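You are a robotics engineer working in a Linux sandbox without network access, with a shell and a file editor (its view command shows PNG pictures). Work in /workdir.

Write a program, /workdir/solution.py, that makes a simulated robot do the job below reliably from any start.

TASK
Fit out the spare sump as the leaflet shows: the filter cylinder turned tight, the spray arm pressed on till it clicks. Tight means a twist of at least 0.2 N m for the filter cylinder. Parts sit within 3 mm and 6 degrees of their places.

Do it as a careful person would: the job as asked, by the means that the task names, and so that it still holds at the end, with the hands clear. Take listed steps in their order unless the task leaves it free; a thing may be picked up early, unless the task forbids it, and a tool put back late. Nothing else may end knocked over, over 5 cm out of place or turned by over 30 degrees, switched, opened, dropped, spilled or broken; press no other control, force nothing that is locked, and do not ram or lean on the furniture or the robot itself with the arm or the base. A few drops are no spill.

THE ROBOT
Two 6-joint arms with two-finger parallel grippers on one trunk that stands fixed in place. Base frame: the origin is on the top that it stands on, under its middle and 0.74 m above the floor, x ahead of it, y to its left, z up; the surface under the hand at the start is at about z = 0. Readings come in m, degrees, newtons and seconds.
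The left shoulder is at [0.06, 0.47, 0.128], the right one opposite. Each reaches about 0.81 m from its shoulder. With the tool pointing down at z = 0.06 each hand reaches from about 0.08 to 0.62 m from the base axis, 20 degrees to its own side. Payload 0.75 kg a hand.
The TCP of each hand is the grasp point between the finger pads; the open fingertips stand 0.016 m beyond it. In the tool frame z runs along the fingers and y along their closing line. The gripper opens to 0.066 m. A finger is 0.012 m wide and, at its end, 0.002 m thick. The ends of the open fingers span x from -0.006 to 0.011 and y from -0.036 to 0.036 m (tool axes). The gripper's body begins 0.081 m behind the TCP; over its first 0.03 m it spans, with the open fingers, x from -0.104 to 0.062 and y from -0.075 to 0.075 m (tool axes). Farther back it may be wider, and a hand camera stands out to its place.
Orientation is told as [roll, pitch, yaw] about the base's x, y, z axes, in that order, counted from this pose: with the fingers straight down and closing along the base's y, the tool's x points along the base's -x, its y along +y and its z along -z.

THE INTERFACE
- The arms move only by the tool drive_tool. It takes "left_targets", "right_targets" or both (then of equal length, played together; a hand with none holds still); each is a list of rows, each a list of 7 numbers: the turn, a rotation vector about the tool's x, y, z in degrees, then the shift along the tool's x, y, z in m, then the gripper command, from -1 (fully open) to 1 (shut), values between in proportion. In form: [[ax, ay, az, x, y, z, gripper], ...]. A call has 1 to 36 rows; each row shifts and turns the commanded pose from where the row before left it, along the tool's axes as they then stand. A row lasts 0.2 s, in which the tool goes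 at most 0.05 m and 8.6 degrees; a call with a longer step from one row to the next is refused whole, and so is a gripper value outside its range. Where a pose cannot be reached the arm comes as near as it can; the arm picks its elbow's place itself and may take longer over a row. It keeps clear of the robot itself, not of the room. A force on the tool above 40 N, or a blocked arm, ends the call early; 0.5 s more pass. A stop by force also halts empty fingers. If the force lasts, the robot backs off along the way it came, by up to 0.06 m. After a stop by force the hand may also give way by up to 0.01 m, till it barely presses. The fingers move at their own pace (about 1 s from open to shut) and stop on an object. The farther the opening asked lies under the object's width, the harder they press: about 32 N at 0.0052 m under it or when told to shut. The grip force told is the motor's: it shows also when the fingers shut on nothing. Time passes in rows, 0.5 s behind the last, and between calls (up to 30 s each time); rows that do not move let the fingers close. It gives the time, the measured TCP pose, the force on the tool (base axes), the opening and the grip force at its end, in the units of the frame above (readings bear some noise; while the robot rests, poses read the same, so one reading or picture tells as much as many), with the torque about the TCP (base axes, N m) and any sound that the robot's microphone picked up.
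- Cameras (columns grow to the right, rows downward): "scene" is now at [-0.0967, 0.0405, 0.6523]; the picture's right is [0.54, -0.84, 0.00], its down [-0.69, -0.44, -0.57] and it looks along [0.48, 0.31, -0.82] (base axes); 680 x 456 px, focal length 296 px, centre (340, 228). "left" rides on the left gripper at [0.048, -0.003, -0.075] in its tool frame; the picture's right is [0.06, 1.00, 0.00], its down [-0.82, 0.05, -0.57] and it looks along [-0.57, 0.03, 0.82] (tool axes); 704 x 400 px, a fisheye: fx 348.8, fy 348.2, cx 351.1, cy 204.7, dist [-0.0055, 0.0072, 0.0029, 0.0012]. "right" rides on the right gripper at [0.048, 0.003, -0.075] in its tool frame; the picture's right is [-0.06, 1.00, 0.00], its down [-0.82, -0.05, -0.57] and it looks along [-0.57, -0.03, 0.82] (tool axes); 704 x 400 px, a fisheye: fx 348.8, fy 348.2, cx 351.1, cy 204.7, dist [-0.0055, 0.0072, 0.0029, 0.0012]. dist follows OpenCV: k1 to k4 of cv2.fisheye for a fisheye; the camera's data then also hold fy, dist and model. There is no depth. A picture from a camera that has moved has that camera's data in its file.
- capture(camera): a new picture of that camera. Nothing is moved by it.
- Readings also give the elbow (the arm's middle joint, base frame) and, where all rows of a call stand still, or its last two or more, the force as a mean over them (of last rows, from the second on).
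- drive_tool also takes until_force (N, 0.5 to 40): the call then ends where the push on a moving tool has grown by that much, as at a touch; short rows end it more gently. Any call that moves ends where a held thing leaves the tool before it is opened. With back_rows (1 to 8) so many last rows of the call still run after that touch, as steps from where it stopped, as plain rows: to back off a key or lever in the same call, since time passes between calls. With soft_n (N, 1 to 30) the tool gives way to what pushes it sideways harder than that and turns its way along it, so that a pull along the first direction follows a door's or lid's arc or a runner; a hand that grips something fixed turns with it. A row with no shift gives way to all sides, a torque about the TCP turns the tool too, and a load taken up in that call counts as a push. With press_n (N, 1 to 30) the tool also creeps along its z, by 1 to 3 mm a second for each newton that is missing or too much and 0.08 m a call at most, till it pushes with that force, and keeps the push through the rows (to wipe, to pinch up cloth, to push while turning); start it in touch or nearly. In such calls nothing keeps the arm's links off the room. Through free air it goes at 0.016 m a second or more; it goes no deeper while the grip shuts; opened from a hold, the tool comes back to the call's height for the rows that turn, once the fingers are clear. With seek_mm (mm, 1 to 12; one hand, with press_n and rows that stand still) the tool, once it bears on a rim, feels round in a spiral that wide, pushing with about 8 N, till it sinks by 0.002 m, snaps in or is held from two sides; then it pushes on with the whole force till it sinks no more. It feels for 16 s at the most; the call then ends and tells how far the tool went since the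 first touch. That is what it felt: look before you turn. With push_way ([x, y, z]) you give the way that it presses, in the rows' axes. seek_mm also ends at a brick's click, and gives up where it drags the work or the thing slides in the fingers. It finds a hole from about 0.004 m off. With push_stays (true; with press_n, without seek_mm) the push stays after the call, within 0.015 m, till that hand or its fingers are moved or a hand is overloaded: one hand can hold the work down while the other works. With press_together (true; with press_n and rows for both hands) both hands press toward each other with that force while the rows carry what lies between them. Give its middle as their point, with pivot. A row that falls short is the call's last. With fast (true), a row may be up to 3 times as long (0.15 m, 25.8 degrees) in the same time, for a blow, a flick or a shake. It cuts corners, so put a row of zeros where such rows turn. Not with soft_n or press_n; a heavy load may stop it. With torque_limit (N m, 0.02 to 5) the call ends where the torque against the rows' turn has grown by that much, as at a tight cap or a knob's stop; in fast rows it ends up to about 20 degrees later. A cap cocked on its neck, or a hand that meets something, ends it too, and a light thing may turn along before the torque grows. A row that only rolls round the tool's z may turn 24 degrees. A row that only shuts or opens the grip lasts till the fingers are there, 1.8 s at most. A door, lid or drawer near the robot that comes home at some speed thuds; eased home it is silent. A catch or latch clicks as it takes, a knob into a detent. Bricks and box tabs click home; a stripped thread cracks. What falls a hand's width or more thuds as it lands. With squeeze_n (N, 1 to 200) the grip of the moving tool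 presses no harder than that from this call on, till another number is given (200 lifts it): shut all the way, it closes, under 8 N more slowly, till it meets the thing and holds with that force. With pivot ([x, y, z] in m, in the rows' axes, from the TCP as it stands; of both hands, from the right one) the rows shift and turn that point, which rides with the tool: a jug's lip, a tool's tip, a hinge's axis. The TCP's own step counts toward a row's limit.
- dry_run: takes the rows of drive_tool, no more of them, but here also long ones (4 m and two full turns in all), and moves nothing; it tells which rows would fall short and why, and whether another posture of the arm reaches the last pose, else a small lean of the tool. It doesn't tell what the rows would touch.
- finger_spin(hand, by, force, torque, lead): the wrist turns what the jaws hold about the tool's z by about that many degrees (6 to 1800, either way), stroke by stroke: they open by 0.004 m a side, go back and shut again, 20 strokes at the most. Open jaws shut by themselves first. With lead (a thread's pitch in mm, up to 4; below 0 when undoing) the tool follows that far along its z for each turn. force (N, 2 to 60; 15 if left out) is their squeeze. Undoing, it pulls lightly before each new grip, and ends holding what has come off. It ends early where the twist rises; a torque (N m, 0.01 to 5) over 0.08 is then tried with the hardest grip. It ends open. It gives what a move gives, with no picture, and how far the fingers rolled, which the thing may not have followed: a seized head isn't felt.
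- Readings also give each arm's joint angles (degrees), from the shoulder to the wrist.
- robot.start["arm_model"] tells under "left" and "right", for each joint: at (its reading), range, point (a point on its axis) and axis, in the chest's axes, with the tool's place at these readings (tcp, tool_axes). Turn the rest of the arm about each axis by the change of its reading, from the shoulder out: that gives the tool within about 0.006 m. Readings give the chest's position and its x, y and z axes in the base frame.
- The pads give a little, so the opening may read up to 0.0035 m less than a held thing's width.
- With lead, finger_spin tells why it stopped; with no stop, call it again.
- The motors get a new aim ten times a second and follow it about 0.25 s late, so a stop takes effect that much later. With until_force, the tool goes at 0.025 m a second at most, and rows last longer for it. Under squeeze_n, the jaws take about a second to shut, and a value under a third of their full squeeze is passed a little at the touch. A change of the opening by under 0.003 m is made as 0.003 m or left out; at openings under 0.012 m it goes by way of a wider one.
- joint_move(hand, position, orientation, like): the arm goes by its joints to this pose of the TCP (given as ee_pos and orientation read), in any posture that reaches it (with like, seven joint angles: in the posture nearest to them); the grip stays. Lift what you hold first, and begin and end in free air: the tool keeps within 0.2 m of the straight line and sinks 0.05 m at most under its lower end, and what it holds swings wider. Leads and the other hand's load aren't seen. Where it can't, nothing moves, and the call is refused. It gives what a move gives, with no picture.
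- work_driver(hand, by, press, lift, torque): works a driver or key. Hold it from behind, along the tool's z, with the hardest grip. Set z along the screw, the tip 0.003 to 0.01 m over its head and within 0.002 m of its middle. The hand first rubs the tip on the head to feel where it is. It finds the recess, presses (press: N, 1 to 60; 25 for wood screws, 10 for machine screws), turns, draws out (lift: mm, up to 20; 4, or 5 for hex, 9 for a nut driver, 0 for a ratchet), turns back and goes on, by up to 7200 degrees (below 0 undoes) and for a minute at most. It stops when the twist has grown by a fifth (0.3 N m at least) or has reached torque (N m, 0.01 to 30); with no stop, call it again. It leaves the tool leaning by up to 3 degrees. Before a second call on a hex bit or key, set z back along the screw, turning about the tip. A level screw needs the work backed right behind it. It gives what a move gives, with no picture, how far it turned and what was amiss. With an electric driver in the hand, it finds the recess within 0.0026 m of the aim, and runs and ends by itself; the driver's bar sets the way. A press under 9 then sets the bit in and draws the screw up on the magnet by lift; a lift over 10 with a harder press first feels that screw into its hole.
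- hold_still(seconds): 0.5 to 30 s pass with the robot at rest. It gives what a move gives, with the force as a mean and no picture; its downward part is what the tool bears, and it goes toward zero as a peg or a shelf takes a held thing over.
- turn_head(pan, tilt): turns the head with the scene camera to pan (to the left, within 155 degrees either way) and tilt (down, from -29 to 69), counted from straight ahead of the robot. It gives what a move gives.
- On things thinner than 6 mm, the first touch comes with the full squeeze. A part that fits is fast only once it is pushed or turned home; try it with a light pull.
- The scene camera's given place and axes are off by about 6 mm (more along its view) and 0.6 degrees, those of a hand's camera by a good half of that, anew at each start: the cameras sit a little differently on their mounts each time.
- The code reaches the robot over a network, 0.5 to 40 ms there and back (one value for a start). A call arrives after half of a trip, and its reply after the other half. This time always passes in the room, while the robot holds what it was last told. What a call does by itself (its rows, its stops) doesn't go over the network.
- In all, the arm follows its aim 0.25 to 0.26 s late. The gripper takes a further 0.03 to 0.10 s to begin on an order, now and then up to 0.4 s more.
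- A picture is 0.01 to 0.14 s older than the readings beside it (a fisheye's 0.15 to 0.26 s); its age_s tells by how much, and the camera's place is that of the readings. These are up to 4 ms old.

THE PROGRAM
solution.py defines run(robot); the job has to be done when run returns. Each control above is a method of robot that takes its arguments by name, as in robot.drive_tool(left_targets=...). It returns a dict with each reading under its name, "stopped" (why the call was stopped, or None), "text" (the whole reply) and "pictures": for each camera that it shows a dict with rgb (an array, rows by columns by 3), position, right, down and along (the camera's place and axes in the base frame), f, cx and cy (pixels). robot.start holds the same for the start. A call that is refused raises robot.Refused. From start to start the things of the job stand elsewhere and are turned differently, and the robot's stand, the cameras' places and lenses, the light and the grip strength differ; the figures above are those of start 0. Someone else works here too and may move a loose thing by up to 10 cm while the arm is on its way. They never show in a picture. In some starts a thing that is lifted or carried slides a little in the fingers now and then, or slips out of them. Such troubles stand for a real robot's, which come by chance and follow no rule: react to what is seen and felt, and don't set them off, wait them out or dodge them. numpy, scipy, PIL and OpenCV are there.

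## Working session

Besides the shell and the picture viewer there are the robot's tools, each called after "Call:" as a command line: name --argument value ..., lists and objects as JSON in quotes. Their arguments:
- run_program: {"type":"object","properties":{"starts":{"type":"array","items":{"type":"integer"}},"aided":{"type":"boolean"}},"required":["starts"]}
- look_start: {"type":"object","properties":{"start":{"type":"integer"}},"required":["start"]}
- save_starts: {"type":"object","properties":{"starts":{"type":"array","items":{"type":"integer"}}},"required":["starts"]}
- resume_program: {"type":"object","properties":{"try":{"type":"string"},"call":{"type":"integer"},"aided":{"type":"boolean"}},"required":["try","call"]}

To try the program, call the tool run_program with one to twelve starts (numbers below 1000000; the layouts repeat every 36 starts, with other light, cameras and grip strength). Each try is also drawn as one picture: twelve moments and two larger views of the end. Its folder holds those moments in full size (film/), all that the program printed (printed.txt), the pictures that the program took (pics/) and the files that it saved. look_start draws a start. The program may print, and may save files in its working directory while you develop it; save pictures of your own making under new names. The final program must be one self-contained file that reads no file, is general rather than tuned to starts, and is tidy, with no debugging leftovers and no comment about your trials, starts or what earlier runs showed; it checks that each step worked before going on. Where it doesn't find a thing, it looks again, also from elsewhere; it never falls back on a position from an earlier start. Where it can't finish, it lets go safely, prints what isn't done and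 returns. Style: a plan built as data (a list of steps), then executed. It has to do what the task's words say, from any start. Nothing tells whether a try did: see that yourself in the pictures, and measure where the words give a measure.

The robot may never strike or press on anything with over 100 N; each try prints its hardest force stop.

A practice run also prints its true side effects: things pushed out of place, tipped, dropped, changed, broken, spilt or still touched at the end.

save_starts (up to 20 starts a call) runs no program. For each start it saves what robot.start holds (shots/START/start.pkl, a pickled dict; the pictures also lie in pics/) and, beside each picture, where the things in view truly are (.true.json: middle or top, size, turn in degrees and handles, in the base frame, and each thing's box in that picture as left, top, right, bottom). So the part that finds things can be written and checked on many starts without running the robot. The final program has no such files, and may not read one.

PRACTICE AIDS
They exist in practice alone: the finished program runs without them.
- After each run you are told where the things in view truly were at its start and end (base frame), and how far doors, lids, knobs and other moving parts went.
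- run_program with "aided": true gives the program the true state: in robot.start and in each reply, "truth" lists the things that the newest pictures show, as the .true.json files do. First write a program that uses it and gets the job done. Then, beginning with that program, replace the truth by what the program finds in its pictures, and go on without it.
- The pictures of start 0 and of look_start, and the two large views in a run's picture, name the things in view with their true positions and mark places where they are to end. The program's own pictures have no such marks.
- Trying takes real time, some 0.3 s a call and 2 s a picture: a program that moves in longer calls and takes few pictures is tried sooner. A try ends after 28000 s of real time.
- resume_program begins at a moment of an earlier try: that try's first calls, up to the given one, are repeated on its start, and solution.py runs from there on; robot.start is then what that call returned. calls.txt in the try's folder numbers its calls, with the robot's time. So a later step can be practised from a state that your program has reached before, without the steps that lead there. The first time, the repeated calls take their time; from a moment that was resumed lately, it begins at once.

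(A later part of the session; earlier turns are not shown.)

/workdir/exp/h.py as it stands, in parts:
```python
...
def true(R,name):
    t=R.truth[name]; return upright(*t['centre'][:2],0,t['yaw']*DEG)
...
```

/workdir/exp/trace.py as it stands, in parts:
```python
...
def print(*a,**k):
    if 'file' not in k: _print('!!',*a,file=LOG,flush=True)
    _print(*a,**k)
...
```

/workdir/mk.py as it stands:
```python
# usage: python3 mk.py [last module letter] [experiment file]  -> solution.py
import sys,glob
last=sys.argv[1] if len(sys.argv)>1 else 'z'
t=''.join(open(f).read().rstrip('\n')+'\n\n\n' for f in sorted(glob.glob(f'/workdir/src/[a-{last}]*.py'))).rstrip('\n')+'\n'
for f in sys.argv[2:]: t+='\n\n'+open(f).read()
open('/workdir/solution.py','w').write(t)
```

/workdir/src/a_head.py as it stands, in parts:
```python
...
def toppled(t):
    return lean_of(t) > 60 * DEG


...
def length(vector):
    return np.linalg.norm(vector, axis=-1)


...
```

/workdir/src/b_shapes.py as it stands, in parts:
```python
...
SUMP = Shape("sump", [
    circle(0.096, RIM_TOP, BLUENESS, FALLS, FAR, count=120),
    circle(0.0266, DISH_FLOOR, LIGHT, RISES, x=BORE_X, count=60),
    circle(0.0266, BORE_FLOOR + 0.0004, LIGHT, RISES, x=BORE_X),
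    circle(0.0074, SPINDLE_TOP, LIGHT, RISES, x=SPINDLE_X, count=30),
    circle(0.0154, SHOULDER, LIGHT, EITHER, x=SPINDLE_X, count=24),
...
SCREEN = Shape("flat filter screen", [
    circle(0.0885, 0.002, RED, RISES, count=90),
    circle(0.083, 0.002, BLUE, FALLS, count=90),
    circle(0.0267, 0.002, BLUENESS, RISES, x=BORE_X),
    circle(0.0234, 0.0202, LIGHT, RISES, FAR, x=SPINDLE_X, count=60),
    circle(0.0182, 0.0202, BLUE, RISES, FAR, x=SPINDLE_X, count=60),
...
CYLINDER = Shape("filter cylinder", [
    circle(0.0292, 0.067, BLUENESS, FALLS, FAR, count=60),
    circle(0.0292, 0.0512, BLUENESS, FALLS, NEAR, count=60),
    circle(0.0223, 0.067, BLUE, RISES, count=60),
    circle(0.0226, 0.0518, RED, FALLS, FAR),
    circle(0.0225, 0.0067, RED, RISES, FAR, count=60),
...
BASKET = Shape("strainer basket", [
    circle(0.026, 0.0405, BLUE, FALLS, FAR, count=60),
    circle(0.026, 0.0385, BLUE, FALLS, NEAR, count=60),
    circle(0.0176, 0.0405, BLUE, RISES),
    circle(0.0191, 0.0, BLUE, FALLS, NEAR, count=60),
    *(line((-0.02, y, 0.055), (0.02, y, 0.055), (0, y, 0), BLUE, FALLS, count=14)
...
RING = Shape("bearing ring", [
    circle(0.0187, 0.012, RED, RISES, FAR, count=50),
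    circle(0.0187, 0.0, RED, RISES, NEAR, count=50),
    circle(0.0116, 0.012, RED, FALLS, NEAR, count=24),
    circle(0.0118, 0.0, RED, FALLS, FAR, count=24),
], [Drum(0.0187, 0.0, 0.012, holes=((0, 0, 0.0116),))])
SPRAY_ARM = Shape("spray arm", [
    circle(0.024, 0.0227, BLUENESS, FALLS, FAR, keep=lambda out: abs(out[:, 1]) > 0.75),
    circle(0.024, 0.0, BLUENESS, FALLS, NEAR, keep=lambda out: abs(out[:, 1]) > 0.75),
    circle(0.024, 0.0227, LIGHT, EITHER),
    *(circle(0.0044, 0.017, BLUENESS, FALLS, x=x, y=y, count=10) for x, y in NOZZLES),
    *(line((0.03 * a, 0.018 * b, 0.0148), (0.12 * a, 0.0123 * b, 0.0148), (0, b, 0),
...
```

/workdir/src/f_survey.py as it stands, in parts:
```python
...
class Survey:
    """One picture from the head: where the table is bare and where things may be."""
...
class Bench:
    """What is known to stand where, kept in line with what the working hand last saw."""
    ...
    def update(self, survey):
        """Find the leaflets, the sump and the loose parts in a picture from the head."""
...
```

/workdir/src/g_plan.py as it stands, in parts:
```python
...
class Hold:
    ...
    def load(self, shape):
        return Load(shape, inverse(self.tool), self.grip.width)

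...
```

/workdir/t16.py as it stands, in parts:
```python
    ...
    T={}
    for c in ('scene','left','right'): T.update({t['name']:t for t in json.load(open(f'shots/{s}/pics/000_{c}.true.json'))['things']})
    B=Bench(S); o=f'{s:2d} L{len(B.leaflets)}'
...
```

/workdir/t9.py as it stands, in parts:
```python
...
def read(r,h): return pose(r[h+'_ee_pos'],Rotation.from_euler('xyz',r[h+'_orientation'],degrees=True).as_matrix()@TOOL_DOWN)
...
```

```bash
cd /workdir && cat src/g_*.py
```

```text
# ---------------------------------------------------------------- choosing grasps and ways

ALL_ROUND = np.arange(-180, 180, 15) * DEG
TILTS = np.array([0, 6, -6, 12, -12, 20, -20, 30, -30, 38, -38, 45, -45, 52]) * DEG
STAND_OFFS = (0.10, 0.05, 0.025)    # from how far a part is looked at before it is taken
SHIFT_COST = 2.5                    # for putting a part down elsewhere and taking it anew
RIGHTING_COST = 12.0                # for each further move that it takes to stand it upright
RETRY_COST = 4.0                    # for a hold like one that has failed
STEEP = 25 * DEG                    # a hand tilted this far doesn't set a part in
HOPELESS = 60.0


@dataclass
class Grip:
    """A pair of faces by which a part can be held."""
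    middle: tuple
    width: float
    opening: float
    yaws: np.ndarray = None    # of the hand, in the part's frame; any if None
    cost: float = 0.0
    sets_in: bool = True       # whether the part can go into its seat in this grip


@dataclass
class Part:
    shape: Shape
    seat: np.ndarray    # where it belongs, in the sump's frame
    clear: float        # the height of its foot at which it passes over its guide
    mouths: tuple       # the heights of its foot at the edges that it can catch on
    grips: list
    play: float = 0.003    # how far above its seat it may come to rest when it is set in


@dataclass
class Hold:
    """One way of taking a part."""
    arm: Arm
    grip: Grip
    tool: np.ndarray    # in the part's frame
    cost: float

    def load(self, shape):
        return Load(shape, inverse(self.tool), self.grip.width)

    def is_like(self, other):
        return (self.arm is other.arm and self.grip is other.grip
                and length(offset(self.tool, other.tool)[3:]) < 25 * DEG)


def either_way(*degrees):
    return np.radians([yaw + half for yaw in degrees for half in (0, 180)])


PARTS = {part.shape: part for part in (
    Part(SCREEN, upright(0, 0, DISH_FLOOR), SPINDLE_TOP, (SHOULDER, RIM_TOP),
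         [Grip((SPINDLE_X, 0, 0.013), 0.0456, 0.064)]),
    Part(CYLINDER, upright(BORE_X, 0, 0.024), RIM_TOP, (DISH_FLOOR + 0.002,),
         [Grip((0, 0, 0.059), 0.056, WIDEST),
          Grip((0, 0, 0.005), 0.0505, WIDEST, cost=1.0, sets_in=False)], play=0.006),
    Part(BASKET, upright(BORE_X, 0, 0.055), 0.092, (0.092,),
         [Grip((0, 0, 0.051), 0.0106, 0.03, either_way(0)),
          Grip((0, 0, 0.051), 0.039, 0.056, either_way(90), cost=1.0),
          Grip((0, 0, 0.0395), 0.051, WIDEST, cost=1.5, sets_in=False)]),
    Part(RING, upright(SPINDLE_X, 0, SHOULDER), SPINDLE_TOP, (SPINDLE_TOP,),
         [Grip((0, 0, 0.010), 0.0365, 0.054)]),
    Part(SPRAY_ARM, upright(SPINDLE_X, 0, 0.128), SPINDLE_TOP, (SPINDLE_TOP,),
         [Grip((0, 0, 0.012), 0.0483, 0.062, either_way(-20, -10, 0, 10, 20)),
          Grip((0, 0, 0.0245), 0.0483, 0.062, either_way(45, 60, 75, 90, 105, 120, 135), cost=1.0)],
         play=0.008),
)}


def tilt_of(tool):
    return lean_of(tool @ pose(axes=TOOL_DOWN))


def tilt_cost(tool):
    return (tilt_of(tool) / (20 * DEG)) ** 2


def ways_to_grip(grip, place):
    """The hand's poses in the part's frame; a toppled part is gripped with level fingertips."""
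    yaws, level = ALL_ROUND if grip.yaws is None else grip.yaws, np.eye(3)
    if toppled(place):
        level = place[:3, :3].T @ turn(UP * bearing((0, 0), place[:2, 2]))
        if grip.yaws is not None:
            return []
        if place[2, 2] > -0.9:
            yaws = either_way(0)
    return [pose(grip.middle, level @ hand_axes(yaw, tilt)) @ inverse(pose(PAD_MIDDLE))
            for yaw, tilt in grid(yaws, TILTS)]


def resting(load):
    """The cost and the pose of the best way for a load to rest when it is put on the table."""
    ways = []
    for rank, rest in enumerate(load.shape.rests):
        for spin in either_way(0) - bearing((0, 0), load.place[1]):
            place = rest @ upright(0, 0, 0, spin)
            tool = place @ inverse(load.place)
            too_low = max(0.0, -headroom(tool, load.width))
            ways.append((RIGHTING_COST * (rank + too_low / 0.003) + tilt_cost(tool), place))
    return min(ways, key=lambda way: way[0])


class Planner:
    """Weighs poses by how far the arm must stretch and how near it comes to things."""

    def __init__(self, bench):
        self.bench = bench
        self.failed_holds = []

    def cost(self, arm, tools, gap, without):
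        worst = 0.0
        for tool in tools:
            joints = arm.linkage.posture(tool)
            if joints is None:
                return np.inf
            stretch = (max(0.0, 55 * DEG - joints[ELBOW]) / (15 * DEG)) ** 2
            worst = max(worst, stretch + self.bench.crowding(arm, joints, gap, without))
        return worst

    def holds(self, arm, shape):
        """The ways in which this arm can take the part, the easiest first."""
        place, holds = self.bench.places[shape], []
        for grip in PARTS[shape].grips:
            for tool in ways_to_grip(grip, place):
                if headroom(place @ tool, grip.opening) < 0:
                    continue
                hold = Hold(arm, grip, tool, grip.cost)
                approach = [backed(place @ tool, distance) for distance in (0, *STAND_OFFS[:2])]
                hold.cost += self.cost(arm, approach, grip.opening, shape)
                if hold.cost < HOPELESS:
                    hold.cost += max(tilt_cost(place @ tool), resting(hold.load(shape))[0])
                    hold.cost += RETRY_COST * sum(map(hold.is_like, self.failed_holds))
                    holds.append(hold)
        return sorted(holds, key=lambda hold: hold.cost)

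    def seating(self, arm, load):
        """The turn about the vertical with which the held part is best set in, and its cost."""
        part = PARTS[load.shape]
        yaws = np.arange(0, 2 * np.pi, load.shape.period or 15 * DEG)
        costs = []
        for yaw in yaws:
            tool = self.bench.places[SUMP] @ part.seat @ upright(0, 0, 0, yaw) @ inverse(load.place)
            above = raised(tool, part.clear + 0.025 - part.seat[2, 3])
            costs.append(self.cost(arm, [above, raised(tool, 0.012), backed(tool, 0.06)],
                                   min(WIDEST, load.width + 0.012), load.shape))
        return yaws[np.argmin(costs)], min(costs)

    def choose_hold(self, shape, fitter, arms):
        """How to take the part, and whether it can go to its seat in that hold."""
        holds = self.holds(fitter, shape)
        best, least = None, HOPELESS
        for hold in holds if lean_of(self.bench.places[shape]) < 3 * DEG else []:
            if hold.cost < least and hold.grip.sets_in and tilt_of(hold.tool) < STEEP:
                cost = hold.cost + self.seating(fitter, hold.load(shape))[1] / 2
                if cost < least:
                    best, least = hold, cost
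        if least > SHIFT_COST:
            holds += [hold for arm in arms if arm is not fitter for hold in self.holds(arm, shape)]
            if not holds:
                raise Trouble(f"neither hand can get at the {shape.name}")
            easiest = min(holds, key=lambda hold: hold.cost)
            if easiest.cost + SHIFT_COST < least or best is None:
                return easiest, False
        return best, True

    def viewpoint(self, arm, tool):
        """A pose at or a little behind this one that leaves room for errors in the places."""
        steps = grid((0, 0.03, 0.06), (0, -0.04, 0.04), (0, -0.05, -0.1))
        costs = [self.cost(arm, [tool @ pose(step)], arm.opening, None) for step in steps]
        return tool @ pose(steps[np.argmin(costs + 3 * length(steps))])

    def free_spot(self, arm, load, fitter):
        """A pose on bare table where the arm can put its load and the fitter can take it."""
        shape, rest, now = load.shape, resting(load)[1], arm.tool
        outline = carry(rest, shape.corners)
        foot = np.concatenate([outline * (share, share, 0) + UP * 0.01 for share in (1, 0.5)])
        spots = []
        for x, y, yaw in grid(np.arange(0.1, 0.5, 0.02), span(0.48, 0.02), ALL_ROUND[::2]):
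            spot = upright(x, y, 0, yaw)
            tool = spot @ rest @ inverse(load.place)
            far = [length(point[:2, 3] - hand.linkage.shoulder[:2])
                   for point, hand in ((backed(tool, WRIST_BEHIND), arm), (tool, fitter))]
            if 0.2 < min(far) and max(far) < 0.6:
                way = length(tool[:2, 3] - now[:2, 3]) + 0.1 * length(tool[:3, 1] - now[:3, 1])
                stretch = (max(0.0, max(far) - 0.45) / 0.07) ** 2
                top_away = (spot @ rest)[:2, 2] @ unit((x, y) - fitter.linkage.shoulder[:2])
                spots.append((spot, 2 * way + stretch + top_away))
        best, least = None, HOPELESS
        for spot, cost in sorted(spots, key=lambda item: item[1]):
            place = spot @ rest
            if cost < least:
                cost += 20 * np.exp(-self.bench.distances(carry(spot, foot), shape).min() / 0.01)
            if cost < min(least, 10):
                tool = place @ inverse(load.place)
                cost += self.cost(arm, [tool, backed(tool, 0.06)], WIDEST, shape)
                if cost < least:
                    best, least = place, cost
        if best is None:
            raise Trouble(f"there is no free spot for the {shape.name}")
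        return best

    def route(self, arm, goal):
        """Close-set postures that lead the hand and its load to the goal, clear of things."""
        end = arm.linkage.posture(goal)
        if end is None:
            raise Trouble(f"the {arm.side} arm can't reach that far")
        without = arm.load and arm.load.shape
        gap = max(arm.gap, arm.opening)

        def crowding(path):
            return sum(self.bench.crowding(arm, joints, gap, without, arm.load) for joints in path)

        def via(tool, height, inward):
            step = unit((arm.linkage.shoulder - tool[:3, 3]) * (1, 1, 0)) * inward
            return arm.linkage.posture(nudged(tool, np.r_[step[:2], max(0, height - tool[2, 3]), 0, 0, 0]))

        enough = min(1.5 * crowding([arm.joints, end]), 1.0) + 0.3
        top = max(arm.tool[2, 3], goal[2, 3])
        detours = [(top + lift, *inward) for lift in (0.0, 0.04, 0.08, 0.13, 0.19)
                   for inward in ((0, 0), (0.1, 0), (0, 0.1), (0.1, 0.1), (0.2, 0.2))]
        best = arm.sweep([end])
        least = crowding(best)
        for height, first, second in sorted(detours, key=lambda way: 2 * way[0] + way[1] + way[2]):
            if least < enough:
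                break
            postures = [via(arm.tool, height, first), via(goal, height, second), end]
            if all(joints is not None for joints in postures):
                path = arm.sweep(postures)
                if (cost := crowding(path)) < least:
                    best, least = path, cost
        return best

    def stroke(self, arm, axis):
        """The hand's yaws, in the order of a clockwise turn, for the longest free stroke."""
        costs = np.array([self.cost(arm, [axis @ pose(axes=hand_axes(yaw))], WIDEST, CYLINDER)
                          for yaw in ALL_ROUND])
        runs = [(np.arange(0, -count, -1) + first) % len(costs)
                for first in range(len(costs)) for count in (4, 6, 8)]
        wrists = [[arm.linkage.posture(axis @ pose(axes=hand_axes(ALL_ROUND[i])))[5] for i in run]
                  if np.isfinite(costs[run]).all() else [0, np.pi] for run in runs]
        worth = [costs[run].max() - 0.2 * len(run) if abs(np.diff(wrist)).max() < 1 else np.inf
                 for run, wrist in zip(runs, wrists)]
        if min(worth) > HOPELESS:
            raise Trouble("there is no room to turn the filter cylinder")
        return ALL_ROUND[runs[np.argmin(worth)]]
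```

```bash
cd /workdir && cat src/h_*.py
```

```text
# ---------------------------------------------------------------- the job

PECKS = [radius * np.array([np.cos(angle), np.sin(angle), 0])
         for radius, count in ((0.0, 2), (0.001, 5), (0.002, 7))
         for angle in np.arange(count) * 4 * np.pi / count]
THREAD_PITCH = 0.006
NOTCH = 1.5 * DEG
TURNING_HEIGHT = 0.098    # of the TCP, so that the thread can't draw the fingertips onto the screen
TIGHT = 0.5               # N m as read, which includes the thread's and the wrist's friction
HARDEST_PRESS = 37        # N


class Job:
    """The robot's skills. The fitter is the arm nearer to the sump; the other only hands on."""

    def __init__(self, robot):
        self.robot = robot
        self.arms = [Arm(robot, side) for side in ("left", "right")]
        self.bench = Bench()
        self.planner = Planner(self.bench)
        self.fitter = None

    # ---- getting about and looking

    def travel(self, arm, goal):
        arm.follow(self.planner.route(arm, goal))
        if length(offset(arm.tool, goal)[:3]) > 0.025:
            raise Trouble(f"the {arm.side} hand doesn't get where it is sent")

    def park(self, arm):
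        """Take the hand up and aside, out of the head's view of the work."""
        outward = np.sign(arm.linkage.shoulder[1])
        goal = pose((0.26, outward * 0.54, 0.30), hand_axes(outward * 20 * DEG))
        if length(offset(arm.tool, goal)[:3]) < 0.04:
            return
        arm.opening = WIDEST
        if self.bench.clutter is None:
            arm.follow(arm.sweep([arm.linkage.posture(goal)]))
        else:
            self.travel(arm, goal)

    def look_round(self, shape):
        """Look at the bench from the head, from several sides if need be, till the shape shows."""
        self.clear_hands()
        self.planner.failed_holds.clear()
        for pan, tilt in ((0, 54), (25, 60), (-25, 60)):
            self.robot.turn_head(pan=pan, tilt=tilt)
            self.robot.hold_still(seconds=0.5)
            self.bench.update(Survey(self.robot.capture(camera="scene")["pictures"]["scene"]))
            if shape in self.bench.places:
                return
        if shape is SUMP or not self.look_behind_sump(shape):
            raise Trouble(f"the {shape.name} is nowhere to be seen")

    def look_behind_sump(self, shape):
        """Search the table that the sump hides from the head with the fitter's camera."""
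        arm = self.fitter
        for aside in (-0.06, 0.06):
            point = self.bench.places[SUMP][:3, 3] + (0.14, aside, 0)
            tools = [upright(*point, yaw) @ pose((-0.06, 0, 0.18), TOOL_DOWN) for yaw in ALL_ROUND]
            self.travel(arm, min(tools, key=lambda tool: self.planner.cost(arm, [tool], WIDEST, None)))
            tiles = point + DISH_TILES * (1, 1, 0)
            starts = [pose(tile) @ rest for tile in tiles for rest in shape.rests]
            self.bench.choose(shape, comb(arm.picture(), shape, starts, self.bench.things()), 0.6)
            if shape in self.bench.places:
                return True
        return False

    def look_down(self, point, aside):
        """Bring the fitter's camera over the point, the hand turned this far from straight out."""
        arm = self.fitter
        yaw = bearing(arm.linkage.shoulder, point) + aside
        self.travel(arm, upright(*point, yaw) @ pose((-0.04, 0, 0), TOOL_DOWN))

    def in_the_way(self, arm, shape):
        """What may hide the shape from the hand's camera."""
        held = [] if arm.load is None else [(arm.load.shape, arm.tool @ arm.load.place)]
        return [(other, place) for other, place in self.bench.things(arm.load and arm.load.shape) + held
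                if other is not shape]

    def see_sump(self, view, reach=0.004, turns=UNTURNED):
        arm = self.fitter
        self.bench.found_at(SUMP, arm.sump)
        seen = arm.locate(view, SUMP, arm.sump, reach, self.in_the_way(arm, SUMP), turns)
        self.bench.found_at(SUMP, arm.sump)
        return seen

    def get_bearings(self):
        """Find the sump, and calibrate the fitter's arm by looking at it from three sides."""
        self.bench.places.pop(SUMP, None)
        self.look_round(SUMP)
        sump = self.bench.places[SUMP]
        arm = self.fitter = min(self.arms, key=lambda arm: length(arm.linkage.shoulder - sump[:3, 3]))
        arm.sump = sump
        turns = grid(span(3 * DEG, 3 * DEG), span(3 * DEG, 3 * DEG), span(8 * DEG, 4 * DEG))
        for aside, height, reach in ((0, 0.22, 0.04), (55, 0.2, 0.015), (-55, 0.19, 0.008)):
            self.look_down(arm.sump[:3, 3] + UP * height, aside * DEG)
            if self.see_sump(arm.picture(), reach, turns) is None:
                raise Trouble("the hand's camera doesn't show the sump")
            turns = turns / 2

    # ---- taking and putting down

    def sight(self, arm, shape, reach, turns=UNTURNED):
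        """Find a loose part with the hand's camera."""
        guess, view, others = self.bench.places[shape], arm.picture(), self.in_the_way(arm, shape)
        place = arm.locate(view, shape, guess, reach, others, turns)
        if place is not None:
            self.bench.found_at(shape, slid(guess, place))
            return place
        place = view.find_askew(shape, guess, reach, turns, others)
        if place is None:
            self.bench.missed_at(shape)
            raise Trouble(f"the {shape.name} isn't where it was")
        self.bench.found_at(shape, place)
        return place

    def approach(self, shape):
        """Bring a hand over the part; gives the hold and whether the part is set in with it."""
        for _ in range(4):
            expected = self.bench.places[shape]
            hold, direct = self.planner.choose_hold(shape, self.fitter, self.arms)
            for arm in self.arms:
                if arm is not hold.arm:
                    self.park(arm)
            hold.arm.opening = hold.grip.opening
            near = backed(expected @ hold.tool, STAND_OFFS[0])
            self.travel(hold.arm, self.planner.viewpoint(hold.arm, near))
            turns = shape.headings(expected, 4 * DEG if shape is SCREEN else 10 * DEG)
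            if shape is SPRAY_ARM or toppled(expected):
                turns = turns / 6
            surprise = offset(expected, self.sight(hold.arm, shape, 0.035, turns))
            if length(surprise[:2]) < 0.025 and length(surprise[3:]) < 10 * DEG:
                return hold, direct
        raise Trouble(f"the {shape.name} is never where it is expected")

    def take(self, shape, hold):
        """Close in on the part, looking as the hand comes nearer, then grip and lift it."""
        arm, place = hold.arm, self.bench.places[shape]
        near = backed(place @ hold.tool, STAND_OFFS[0])
        if length(offset(arm.tool, near)[:3]) > 0.028:
            self.travel(arm, near)
            place = self.sight(arm, shape, 0.015)
        for stand_off in STAND_OFFS[1:]:
            arm.move(backed(place @ hold.tool, stand_off))
            place = self.sight(arm, shape, 0.008)
        grasp = place @ hold.tool
        arm.settle(backed(grasp, STAND_OFFS[-1]))
        arm.move(backed(grasp, 0.01), 0.006)
        arm.move(grasp, 0.004)
        arm.settle(grasp, 0.0015)
        arm.set_opening(SHUT)
        if abs(arm.gap - hold.grip.width) > 0.004:
            arm.set_opening(hold.grip.opening)
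            arm.move(backed(arm.tool, 0.06))
            self.bench.places.pop(shape)
            raise Trouble(f"the fingers didn't close on the {shape.name}")
        place = arm.locate(arm.picture(), shape, place, 0.003, self.in_the_way(arm, shape))
        seen = hold.load(shape).place if place is None else inverse(arm.tool) @ place
        centred = pose(-np.eye(3)[1] * carry(seen, hold.grip.middle)[1]) @ seen
        arm.load = Load(shape, centred, arm.gap)
        self.bench.places.pop(shape)
        foot = shape.lowest(arm.tool @ centred)
        arm.lift(0.05 if foot < 0.015 else max(PARTS[shape].clear + 0.015 - foot, 0.03))

    def put_down(self, arm):
        """Stand the load on a free spot of the table and draw the hand back."""
        shape = arm.load.shape
        spot = self.planner.free_spot(arm, arm.load, self.fitter)
        self.travel(arm, raised(spot, 0.04) @ inverse(arm.load.place))
        self.watch_load(arm, arm.picture())
        tool = spot @ inverse(arm.load.place)
        arm.move(raised(tool, 0.014), 0.008)
        if not arm.lower(tool, tool[2, 3] - 0.015, 0.003, 0.002):
            raise Trouble(f"the {shape.name} doesn't come to stand")
        arm.move(raised(arm.tool, 0.002), 0.002)
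        self.bench.places[shape] = slid(spot, arm.release())
        arm.move(backed(arm.tool, 0.07), 0.01)

    def fetch(self, shape):
        """Get the part into the fitter's hand, by way of a free spot if it lies awkwardly."""
        if shape not in self.bench.places:
            self.look_round(shape)
        for _ in range(5):
            hold, direct = self.approach(shape)
            self.planner.failed_holds.append(hold)
            self.take(shape, hold)
            self.planner.failed_holds.clear()
            if direct:
                return
            self.put_down(hold.arm)
        raise Trouble(f"the {shape.name} can't be taken as it must be held")

    # ---- fitting

    def watch_load(self, arm, view):
        """Take up a slide of the load in the fingers."""
        seen = arm.measure_load(view, self.in_the_way(arm, arm.load.shape))
        if seen is not None:
            slide = offset(arm.load.place, seen)
            arm.load.place = nudged(arm.load.place, slide * (0.3 if length(slide[:3]) < 0.0015 else 1.0))

    def set_in(self):
        """Lower the held part into its seat, feeling round for the way in if it catches."""
        arm, part = self.fitter, PARTS[self.fitter.load.shape]
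        self.bench.found_at(SUMP, arm.sump)
        seat = part.seat @ upright(0, 0, 0, self.planner.seating(arm, arm.load)[0])
        sump = arm.sump

        def tool_at(height, aside=0.0):
            """The hand's pose that holds the part's foot this high over the sump's foot."""
            return pose(aside) @ raised(sump @ seat, height - seat[2, 3]) @ inverse(arm.load.place)

        def look():
            view = arm.picture()
            self.watch_load(arm, view)
            seen = self.see_sump(view)
            return arm.sump if seen is None else seen

        def passes(mouth, goal, aside):
            """One try to get the foot past this edge and down to the goal."""
            arm.settle(tool_at(mouth + 0.006, aside))
            above, line = arm.aim, tool_at(mouth, aside)
            if not arm.lower(line, tool_at(mouth - 0.004)[2, 3], 0.0025):
                arm.lower(line, tool_at(goal - 0.008)[2, 3], leeway=0.0015)
            if arm.tool[2, 3] < tool_at(goal + part.play)[2, 3]:
                return True
            arm.go_back(raised(above, 0.003))
            return False

        self.travel(arm, tool_at(part.clear + 0.025))
        sump = look()
        arm.move(tool_at(part.clear + 0.01), 0.006)
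        goals = [mouth + 0.018 for mouth in part.mouths[1:]] + [seat[2, 3]]
        for mouth, goal in zip(part.mouths, goals):
            for aside in PECKS:
                sump = look()
                if passes(mouth, goal, aside):
                    break
            else:
                raise Trouble(f"the {part.shape.name} doesn't go in")
        arm.move(raised(arm.tool, 0.0015), 0.002)

    def inspect(self, shape):
        """Where a part that was set in stands, in the sump's frame; None if it doesn't show."""
        arm = self.fitter
        view = arm.picture()
        sump = self.see_sump(view)
        sump = arm.sump if sump is None else sump
        expected = sump @ inverse(arm.sump) @ self.bench.places[shape]
        others = self.in_the_way(arm, shape)
        leans = grid(span(8 * DEG, 8 * DEG), span(8 * DEG, 8 * DEG), [0.0])
        rivals = view.search(shape, expected, 0.006, 0.018, leans, others)
        doubt = spread(0.002, 0.002, 0.005, 3 * DEG, 3 * DEG, 5 * DEG)
        seen = view.confirm(shape, expected, rivals, doubt, others)
        return None if seen is None else inverse(sump) @ seen

    def sits(self, shape, highest):
        """Whether a part is seen in its seat, at most this much too high; and where it was seen."""
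        arm, seat = self.fitter, PARTS[shape].seat
        seen = None
        for aside in (None, 50 * DEG, -50 * DEG):
            if aside is not None:
                self.look_down(carry(arm.sump @ seat, UP * (shape.height + 0.08)), aside)
            found = self.inspect(shape)
            if found is not None:
                seen, miss = arm.sump @ found, found[:3, 3] - seat[:3, 3]
                if length(miss[:2]) < 0.0025 and miss[2] < highest and lean_of(found) < 4 * DEG:
                    return True, seen
        return False, seen

    def fit(self, shape):
        """Fetch a part, set it in, let go and see that it sits."""
        arm, part = self.fitter, PARTS[shape]
        if shape not in self.bench.fitted:
            self.fetch(shape)
            arm.heard_click = False
            self.set_in()
            yaw = yaw_of(inverse(arm.sump) @ arm.release())
            self.bench.places[shape] = arm.sump @ part.seat @ upright(0, 0, 0, yaw)
            self.bench.fitted.append(shape)
            arm.move(backed(arm.tool, 0.065), 0.008)
        arm.opening = WIDEST
        sits, seen = self.sits(shape, part.play)
        if not sits:
            self.bench.fitted.remove(shape)
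            self.bench.places.pop(shape)
            if seen is not None:
                self.bench.places[shape] = seen
            raise Trouble(f"the {shape.name} doesn't sit in its place")

    def twist(self, most):
        """Grip the cylinder and turn it clockwise; gives the turn after which it stops, or None."""
        arm = self.fitter
        arm.set_opening(SHUT)
        if abs(arm.gap - PARTS[CYLINDER].grips[0].width) > 0.004:
            raise Trouble("the fingers didn't close on the filter cylinder")
        start = arm.tool
        notch = pose((0, 0, THREAD_PITCH * NOTCH / (2 * np.pi)), turn(UP * NOTCH))
        arm.drive([pose((0, 0, 0.002))] + [notch] * int(most / NOTCH), torque_limit=0.25)
        for _ in range(20 if arm.reply["stopped"] else 0):
            if arm.torque[2] < TIGHT:
                arm.drive([notch])
        turned = length(offset(start, arm.tool)[3:]) if arm.torque[2] >= TIGHT else None
        arm.drive([inverse(notch)] * (turned is not None))
        arm.set_opening(WIDEST)
        return turned

    def tighten(self):
        """Turn the cylinder, stroke by stroke, until even a fresh grip can't turn it further."""
        arm = self.fitter
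        above_bore = upright(BORE_X, 0, TURNING_HEIGHT)
        yaws = self.planner.stroke(arm, arm.sump @ above_bore)
        grip = above_bore @ pose(axes=hand_axes(yaws[0])) @ pose((-0.001, 0, 0))
        arm.opening = WIDEST
        self.travel(arm, raised(arm.sump @ grip, 0.04))
        seen = self.see_sump(arm.picture())
        tool = (arm.sump if seen is None else seen) @ grip
        arm.move(raised(tool, 0.015), 0.008)
        arm.settle(raised(tool, 0.015), 0.0012)
        for _ in range(8):
            arm.move(tool, 0.005 if arm.tool[2, 3] > tool[2, 3] + 0.01 else 0.02)
            arm.settle(tool, 0.0012)
            turned = self.twist((len(yaws) - 1) * 15 * DEG)
            if turned is not None and turned < 8 * DEG:
                arm.move(raised(arm.tool, 0.06), 0.008)
                if self.sits(CYLINDER, 0.001)[0]:
                    return
                raise Trouble("the filter cylinder stops before it is down")
        raise Trouble("the filter cylinder doesn't get tight")

    def press_home(self):
        """Press on the spray arm's hub with shut fingers until it clicks."""
        arm = self.fitter
        top = self.bench.places[SPRAY_ARM] @ pose((0, 0, 0.026))
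        tools = [top @ pose(axes=hand_axes(yaw)) @ pose((-0.0035, 0, -0.016)) for yaw in ALL_ROUND]
        tool = min(tools, key=lambda tool: self.planner.cost(arm, [tool], SHUT, SPRAY_ARM)
                   + 0.1 * length(offset(arm.tool, tool)[3:]))
        arm.opening = SHUT
        self.travel(arm, raised(tool, 0.03))
        arm.settle(raised(tool, 0.008))
        arm.lower(tool, tool[2, 3] - 0.015, 0.003)
        for _ in range(25):
            if not arm.heard_click and length(arm.force) < HARDEST_PRESS:
                arm.move(raised(arm.tool, -0.002), 0.001)
        arm.move(raised(arm.tool, 0.05), 0.008)
        arm.set_opening(WIDEST)
        if not arm.heard_click:
            raise Trouble("no click was heard")
        if not self.sits(SPRAY_ARM, 0.002)[0]:
            raise Trouble("the spray arm doesn't sit in its place")

    def clear_hands(self):
        for arm in self.arms:
            self.park(arm)

    def recover(self):
        """After a trouble: lift the hands off the work and put down what they hold."""
        for arm in self.arms:
            if arm.load is not None:
                foot = arm.load.shape.lowest(arm.tool @ arm.load.place)
                arm.lift(max(0.0, SPINDLE_TOP + 0.015 - foot))
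                self.put_down(arm)
            elif arm.tool[2, 3] < 0.2:
                arm.set_opening(min(WIDEST, arm.gap + 0.012))
                arm.lift(min(0.06, 0.21 - arm.tool[2, 3]))

    def give_up(self):
        """Let go of anything still held, as low as it goes, and take the hands clear."""
        for arm in self.arms:
            if arm.load is not None:
                with suppress(Trouble, self.robot.Refused):
                    arm.lower(arm.tool, 0.01)
                with suppress(Trouble, self.robot.Refused):
                    arm.release()
                    arm.lift(0.06)
            with suppress(Trouble, self.robot.Refused):
                self.park(arm)


@dataclass
class Step:
    what: str
    skill: Callable
    arguments: tuple = ()


PLAN = [
    Step("find the sump", Job.get_bearings),
    Step("lay the flat filter screen into the sump", Job.fit, (SCREEN,)),
    Step("set the filter cylinder into the bore", Job.fit, (CYLINDER,)),
    Step("turn the filter cylinder tight", Job.tighten),
    Step("set the strainer basket into the cylinder", Job.fit, (BASKET,)),
    Step("put the bearing ring over the spindle", Job.fit, (RING,)),
    Step("put the spray arm on the spindle", Job.fit, (SPRAY_ARM,)),
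    Step("press the spray arm on till it clicks", Job.press_home),
    Step("take the hands clear", Job.clear_hands),
]
ATTEMPTS = 7


def carry_out(job, step):
    """Try a step until it works; False if it never does."""
    for attempt in range(ATTEMPTS):
        try:
            if attempt:
                job.recover()
            step.skill(job, *step.arguments)
            return True
        except (Trouble, job.robot.Refused) as trouble:
            print(f"Trouble as I try to {step.what}: {trouble}.")
    return False


def run(robot):
    job = Job(robot)
    for number, step in enumerate(PLAN):
        if not carry_out(job, step):
            job.give_up()
            print("Not done: " + "; ".join(rest.what for rest in PLAN[number:]) + ".")
            return
    print("The sump is fitted out.")
```

```bash
cd /workdir && cat core.py t35.py t31.py; cat sm.py lg.sh; ls runs | tr '\n' ' '; ls shots | tr '\n' ' '; ls shots/0 shots/0/pics
```

```text
import glob,pickle
exec(''.join(open(f).read() for f in sorted(glob.glob('/workdir/src/[a-y]*.py'))))
# survey of fallen parts
from core import *
import re,time,sys
for s in (34,3,6,9,2):
    fs=sorted(glob.glob(f'runs/027_start{s}/scene*.pkl'),key=lambda f:int(re.findall(r'\d+',f)[-1]))
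    b=Bench(); b.update(Survey(pickle.load(open(fs[0],'rb'))))
    b.fitted=[SCREEN]; b.places[SCREEN]=b.places[SUMP]@PARTS[SCREEN].seat
    sv=Survey(pickle.load(open(fs[-3],'rb'))); t=time.process_time(); b.update(sv); t=time.process_time()-t
    print(s,'%.0fs'%t,[(sh.name[-4:],*(carry(p,UP*sh.height/2)*1e3).round().astype(int).tolist(),int(lean_of(p)/DEG)) for sh,p in b.places.items() if sh not in (SUMP,SCREEN)])
    for sh in (CYLINDER,):
        print('    ',[(round(float(sc),2),*(carry(p,UP*sh.height/2)*1e3).round().astype(int).tolist(),int(lean_of(p)/DEG),int(bearing((0,0),p[:2,2])/DEG)) for p,sc in sv.find(sh,b.things(sh),True)[:4]])
from core import *
import sys
np.set_printoptions(suppress=True,linewidth=200)
class R: pass
for run,shape in (('025_start14',RING),('022_start10',CYLINDER),('022_start16',CYLINDER),('022_start17',CYLINDER),('025_start12',CYLINDER)):
    s=int(run.split('start')[1])
    r=R(); r.start=pickle.load(open(f'shots/{s}/start.pkl','rb')); r.start.setdefault('text','')
    j=Job(r); j.bench.update(Survey(pickle.load(open(f'runs/{run}/scene1.pkl','rb'))))
    if shape is RING:
        for sh in (SCREEN,CYLINDER,BASKET): j.bench.places.pop(sh)
    print(run,j.bench.places[shape][:3,3].round(3))
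    for arm in j.arms:
        for h in j.planner.holds(arm,shape)[:7]:
            T=j.bench.places[shape]@h.tool
            cl=[]
            for d in (0,.05,.1):
                q=arm.linkage.posture(backed(T,d)); pts,rad=arm.room_taken(q,h.grip.opening,None); c=j.bench.distances(pts,shape)-rad; cl.append(f'{c.min()*1e3:.0f}@{c.argmin()}')
            print('  ',arm.side,f'yaw{np.degrees(wrapped(np.arctan2(T[1,1],T[0,1])-np.pi/2)):.0f} tilt{-np.degrees(np.arcsin(T[2,0])):.0f} cost{h.cost:.1f} elbow {np.degrees(q[2]):.0f}',cl,len(HAND_POINTS),len(pts))
# summary of runs: python3 sm.py 025
import sys,glob,re
for d in sorted(glob.glob(f'runs/{sys.argv[1]}*'),key=lambda d:int(d.split('start')[1])):
    try: L=open(d+'/log.txt').read().split('\n')
    except OSError: continue
    out=[]; n=0
    for i,l in enumerate(L):
        if 'INSPECT' in l:
            m=re.search(r'INSPECT (.*?) (\[.*?\]|None)',l); v=m.group(2)
            out.append(m.group(1).split()[-1][:3]+(':None' if v=='None' else ':%.1f'%float(v.strip('[]').split()[2])))
        elif 'TWIST' in l: out.append('tw'+l.split()[1])
        elif l.startswith('!! Trouble'): out.append('<'+l.split(': ',1)[1][4:-1]+'>')
        elif 'SPOT' in l: out.append('relay')
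        elif 'snap' in l:
            m=re.search(r'F \[(.*?)\]',L[i-1]); out.append('snap%s'%(m and m.group(1).split()[2]))
        elif 'crack' in l or 'Traceback' in l or 'Not done' in l: out.append(l[:40])
        elif ' lower ' in l and 'True' in l and 'foot' in l and i+1<len(L):
            if not any('open' in x for x in L[i+1:i+3]): out.append('peck')
    print(d.split('start')[1].rjust(4),' '.join(out))
#!/bin/bash
# lg.sh RUN START from_regex [n]
awk "/$3/{f=1} f" runs/$1_start$2/log.txt | grep -v "^      ->" | cut -c1-${5:-190} | head -${4:-40}
002_start1 004_start1 005_start1 006_start22 007_start1 007_start37 007_start73 008_start1 008_start22 009_start22 010_start2 011_start2 012_start2 013_start2 014_start2 015_start2 016_start2 017_start2 018_start2 019_start2 020_start0 020_start11 020_start3 020_start4 020_start6 020_start9 021_start0 021_start11 021_start3 021_start6 022_start10 022_start12 022_start14 022_start16 022_start17 022_start26 022_start28 022_start30 022_start32 022_start33 022_start35 022_start8 023_start33 024_start14 025_start12 025_start13 025_start14 025_start15 025_start33 025_start5 025_start7 025_start8 026_start1 026_start14 026_start18 026_start19 026_start20 026_start21 026_start23 026_start24 026_start25 026_start27 026_start29 026_start31 027_start0 027_start2 027_start3 027_start34 027_start6 027_start9 0 1 10 11 12 13 14 15 16 17 18 19 2 20 21 22 23 24 25 26 27 28 29 3 30 31 32 33 34 35 36 37 4 5 6 7 72 73 8 9 shots/0:
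pics
start.pkl

shots/0/pics:
000_left.json
000_left.png
000_left.true.json
000_right.json
000_right.png
000_right.true.json
000_scene.json
000_scene.png
000_scene.true.json
```

```bash
cd /workdir && cat > t36.py <<'E'
# first-survey regression against the true places
from core import *
import json,time,sys,os
for d in sorted(glob.glob('runs/02[567]_start*'))[int(sys.argv[1])::2]:
    s=int(d.split('start')[1])
    T={}
    for c in ('scene','left','right'):
        j=json.load(open(f'shots/{s}/pics/000_{c}.true.json'))
        for t in (j if isinstance(j,list) else j.get('things',j.get('truth'))):
            if isinstance(t,dict) and 'name' in t: T[t['name'].replace('short ','')]=t
    b=Bench(); t0=time.process_time(); b.update(Survey(pickle.load(open(d+'/scene1.pkl','rb')))); t0=time.process_time()-t0
    out=[]
    for sh in (SUMP,SCREEN,SPRAY_ARM,CYLINDER,BASKET,RING):
        tr=[v for k,v in T.items() if sh.name in k]
        p=b.places.get(sh)
        out.append(sh.name[-4:]+(':MISSING' if p is None else ':?' if not tr else ':%.0f%s'%(1e3*length(p[:2,3]-tr[0]['centre'][:2]),'T' if toppled(p) else '')))
    print(d[5:],'%.0fs'%t0,len(b.leaflets),' '.join(out),flush=True)
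E
export OMP_NUM_THREADS=1 OPENBLAS_NUM_THREADS=1; (timeout 500 python3 t36.py 0 > /tmp/a.txt 2>&1 &  timeout 500 python3 t36.py 1 > /tmp/b.txt 2>&1; wait); cat /tmp/a.txt /tmp/b.txt
```

```text
025_start12 11s 2 sump:? reen:4  arm:0 nder:5 sket:2 ring:2
025_start14 10s 3 sump:? reen:7  arm:5 nder:9 sket:7 ring:13
025_start33 13s 3 sump:? reen:11  arm:13 nder:12 sket:14 ring:13
025_start7 9s 2 sump:? reen:8  arm:5 nder:9 sket:7 ring:9
026_start1 10s 3 sump:? reen:13  arm:10 nder:8 sket:12 ring:8
026_start18 11s 2 sump:? reen:15  arm:14 nder:13 sket:12 ring:15
026_start20 10s 2 sump:? reen:18  arm:12 nder:8 sket:11 ring:9
026_start23 12s 3 sump:? reen:15  arm:11 nder:22 sket:15 ring:10
026_start25 12s 3 sump:? reen:1  arm:7 nder:6 sket:7 ring:6
026_start29 12s 2 sump:? reen:14  arm:11 nder:12 sket:8 ring:8
027_start0 11s 2 sump:? reen:7  arm:6 nder:7 sket:5 ring:5
027_start3 11s 2 sump:? reen:13  arm:7 nder:6 sket:6 ring:7
027_start6 10s 3 sump:? reen:11  arm:7 nder:8 sket:3 ring:8
025_start13 10s 3 sump:? reen:10  arm:12 nder:15 sket:15 ring:10
025_start15 11s 2 sump:? reen:11  arm:11 nder:11 sket:10 ring:7
025_start5 12s 2 sump:? reen:7  arm:8 nder:9 sket:5 ring:3
025_start8 11s 3 sump:? reen:25  arm:21 nder:23 sket:22 ring:25
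026_start14 10s 3 sump:? reen:7  arm:5 nder:9 sket:7 ring:10
026_start19 12s 2 sump:? reen:15  arm:12 nder:8 sket:12 ring:10
026_start21 10s 3 sump:? reen:10  arm:18 nder:26 sket:14 ring:19
026_start24 11s 3 sump:? reen:2  arm:5 nder:13 sket:9 ring:7
026_start27 10s 3 sump:? reen:6  arm:10 nder:16 sket:13 ring:7
026_start31 13s 2 sump:? reen:7  arm:5 nder:6 sket:6 ring:6
027_start2 12s 3 sump:? reen:10  arm:14 nder:18 sket:23 ring:18
027_start34 12s 2 sump:? reen:8  arm:7 nder:12 sket:9 ring:5
027_start9 11s 3 sump:? reen:7  arm:4 nder:4 sket:6 ring:6
```

```bash
cd /workdir && python3 mk.py z exp/trace.py exp/drop.py && python3 -c "import ast;ast.parse(open('solution.py').read())"
```

```text
(no output)
```

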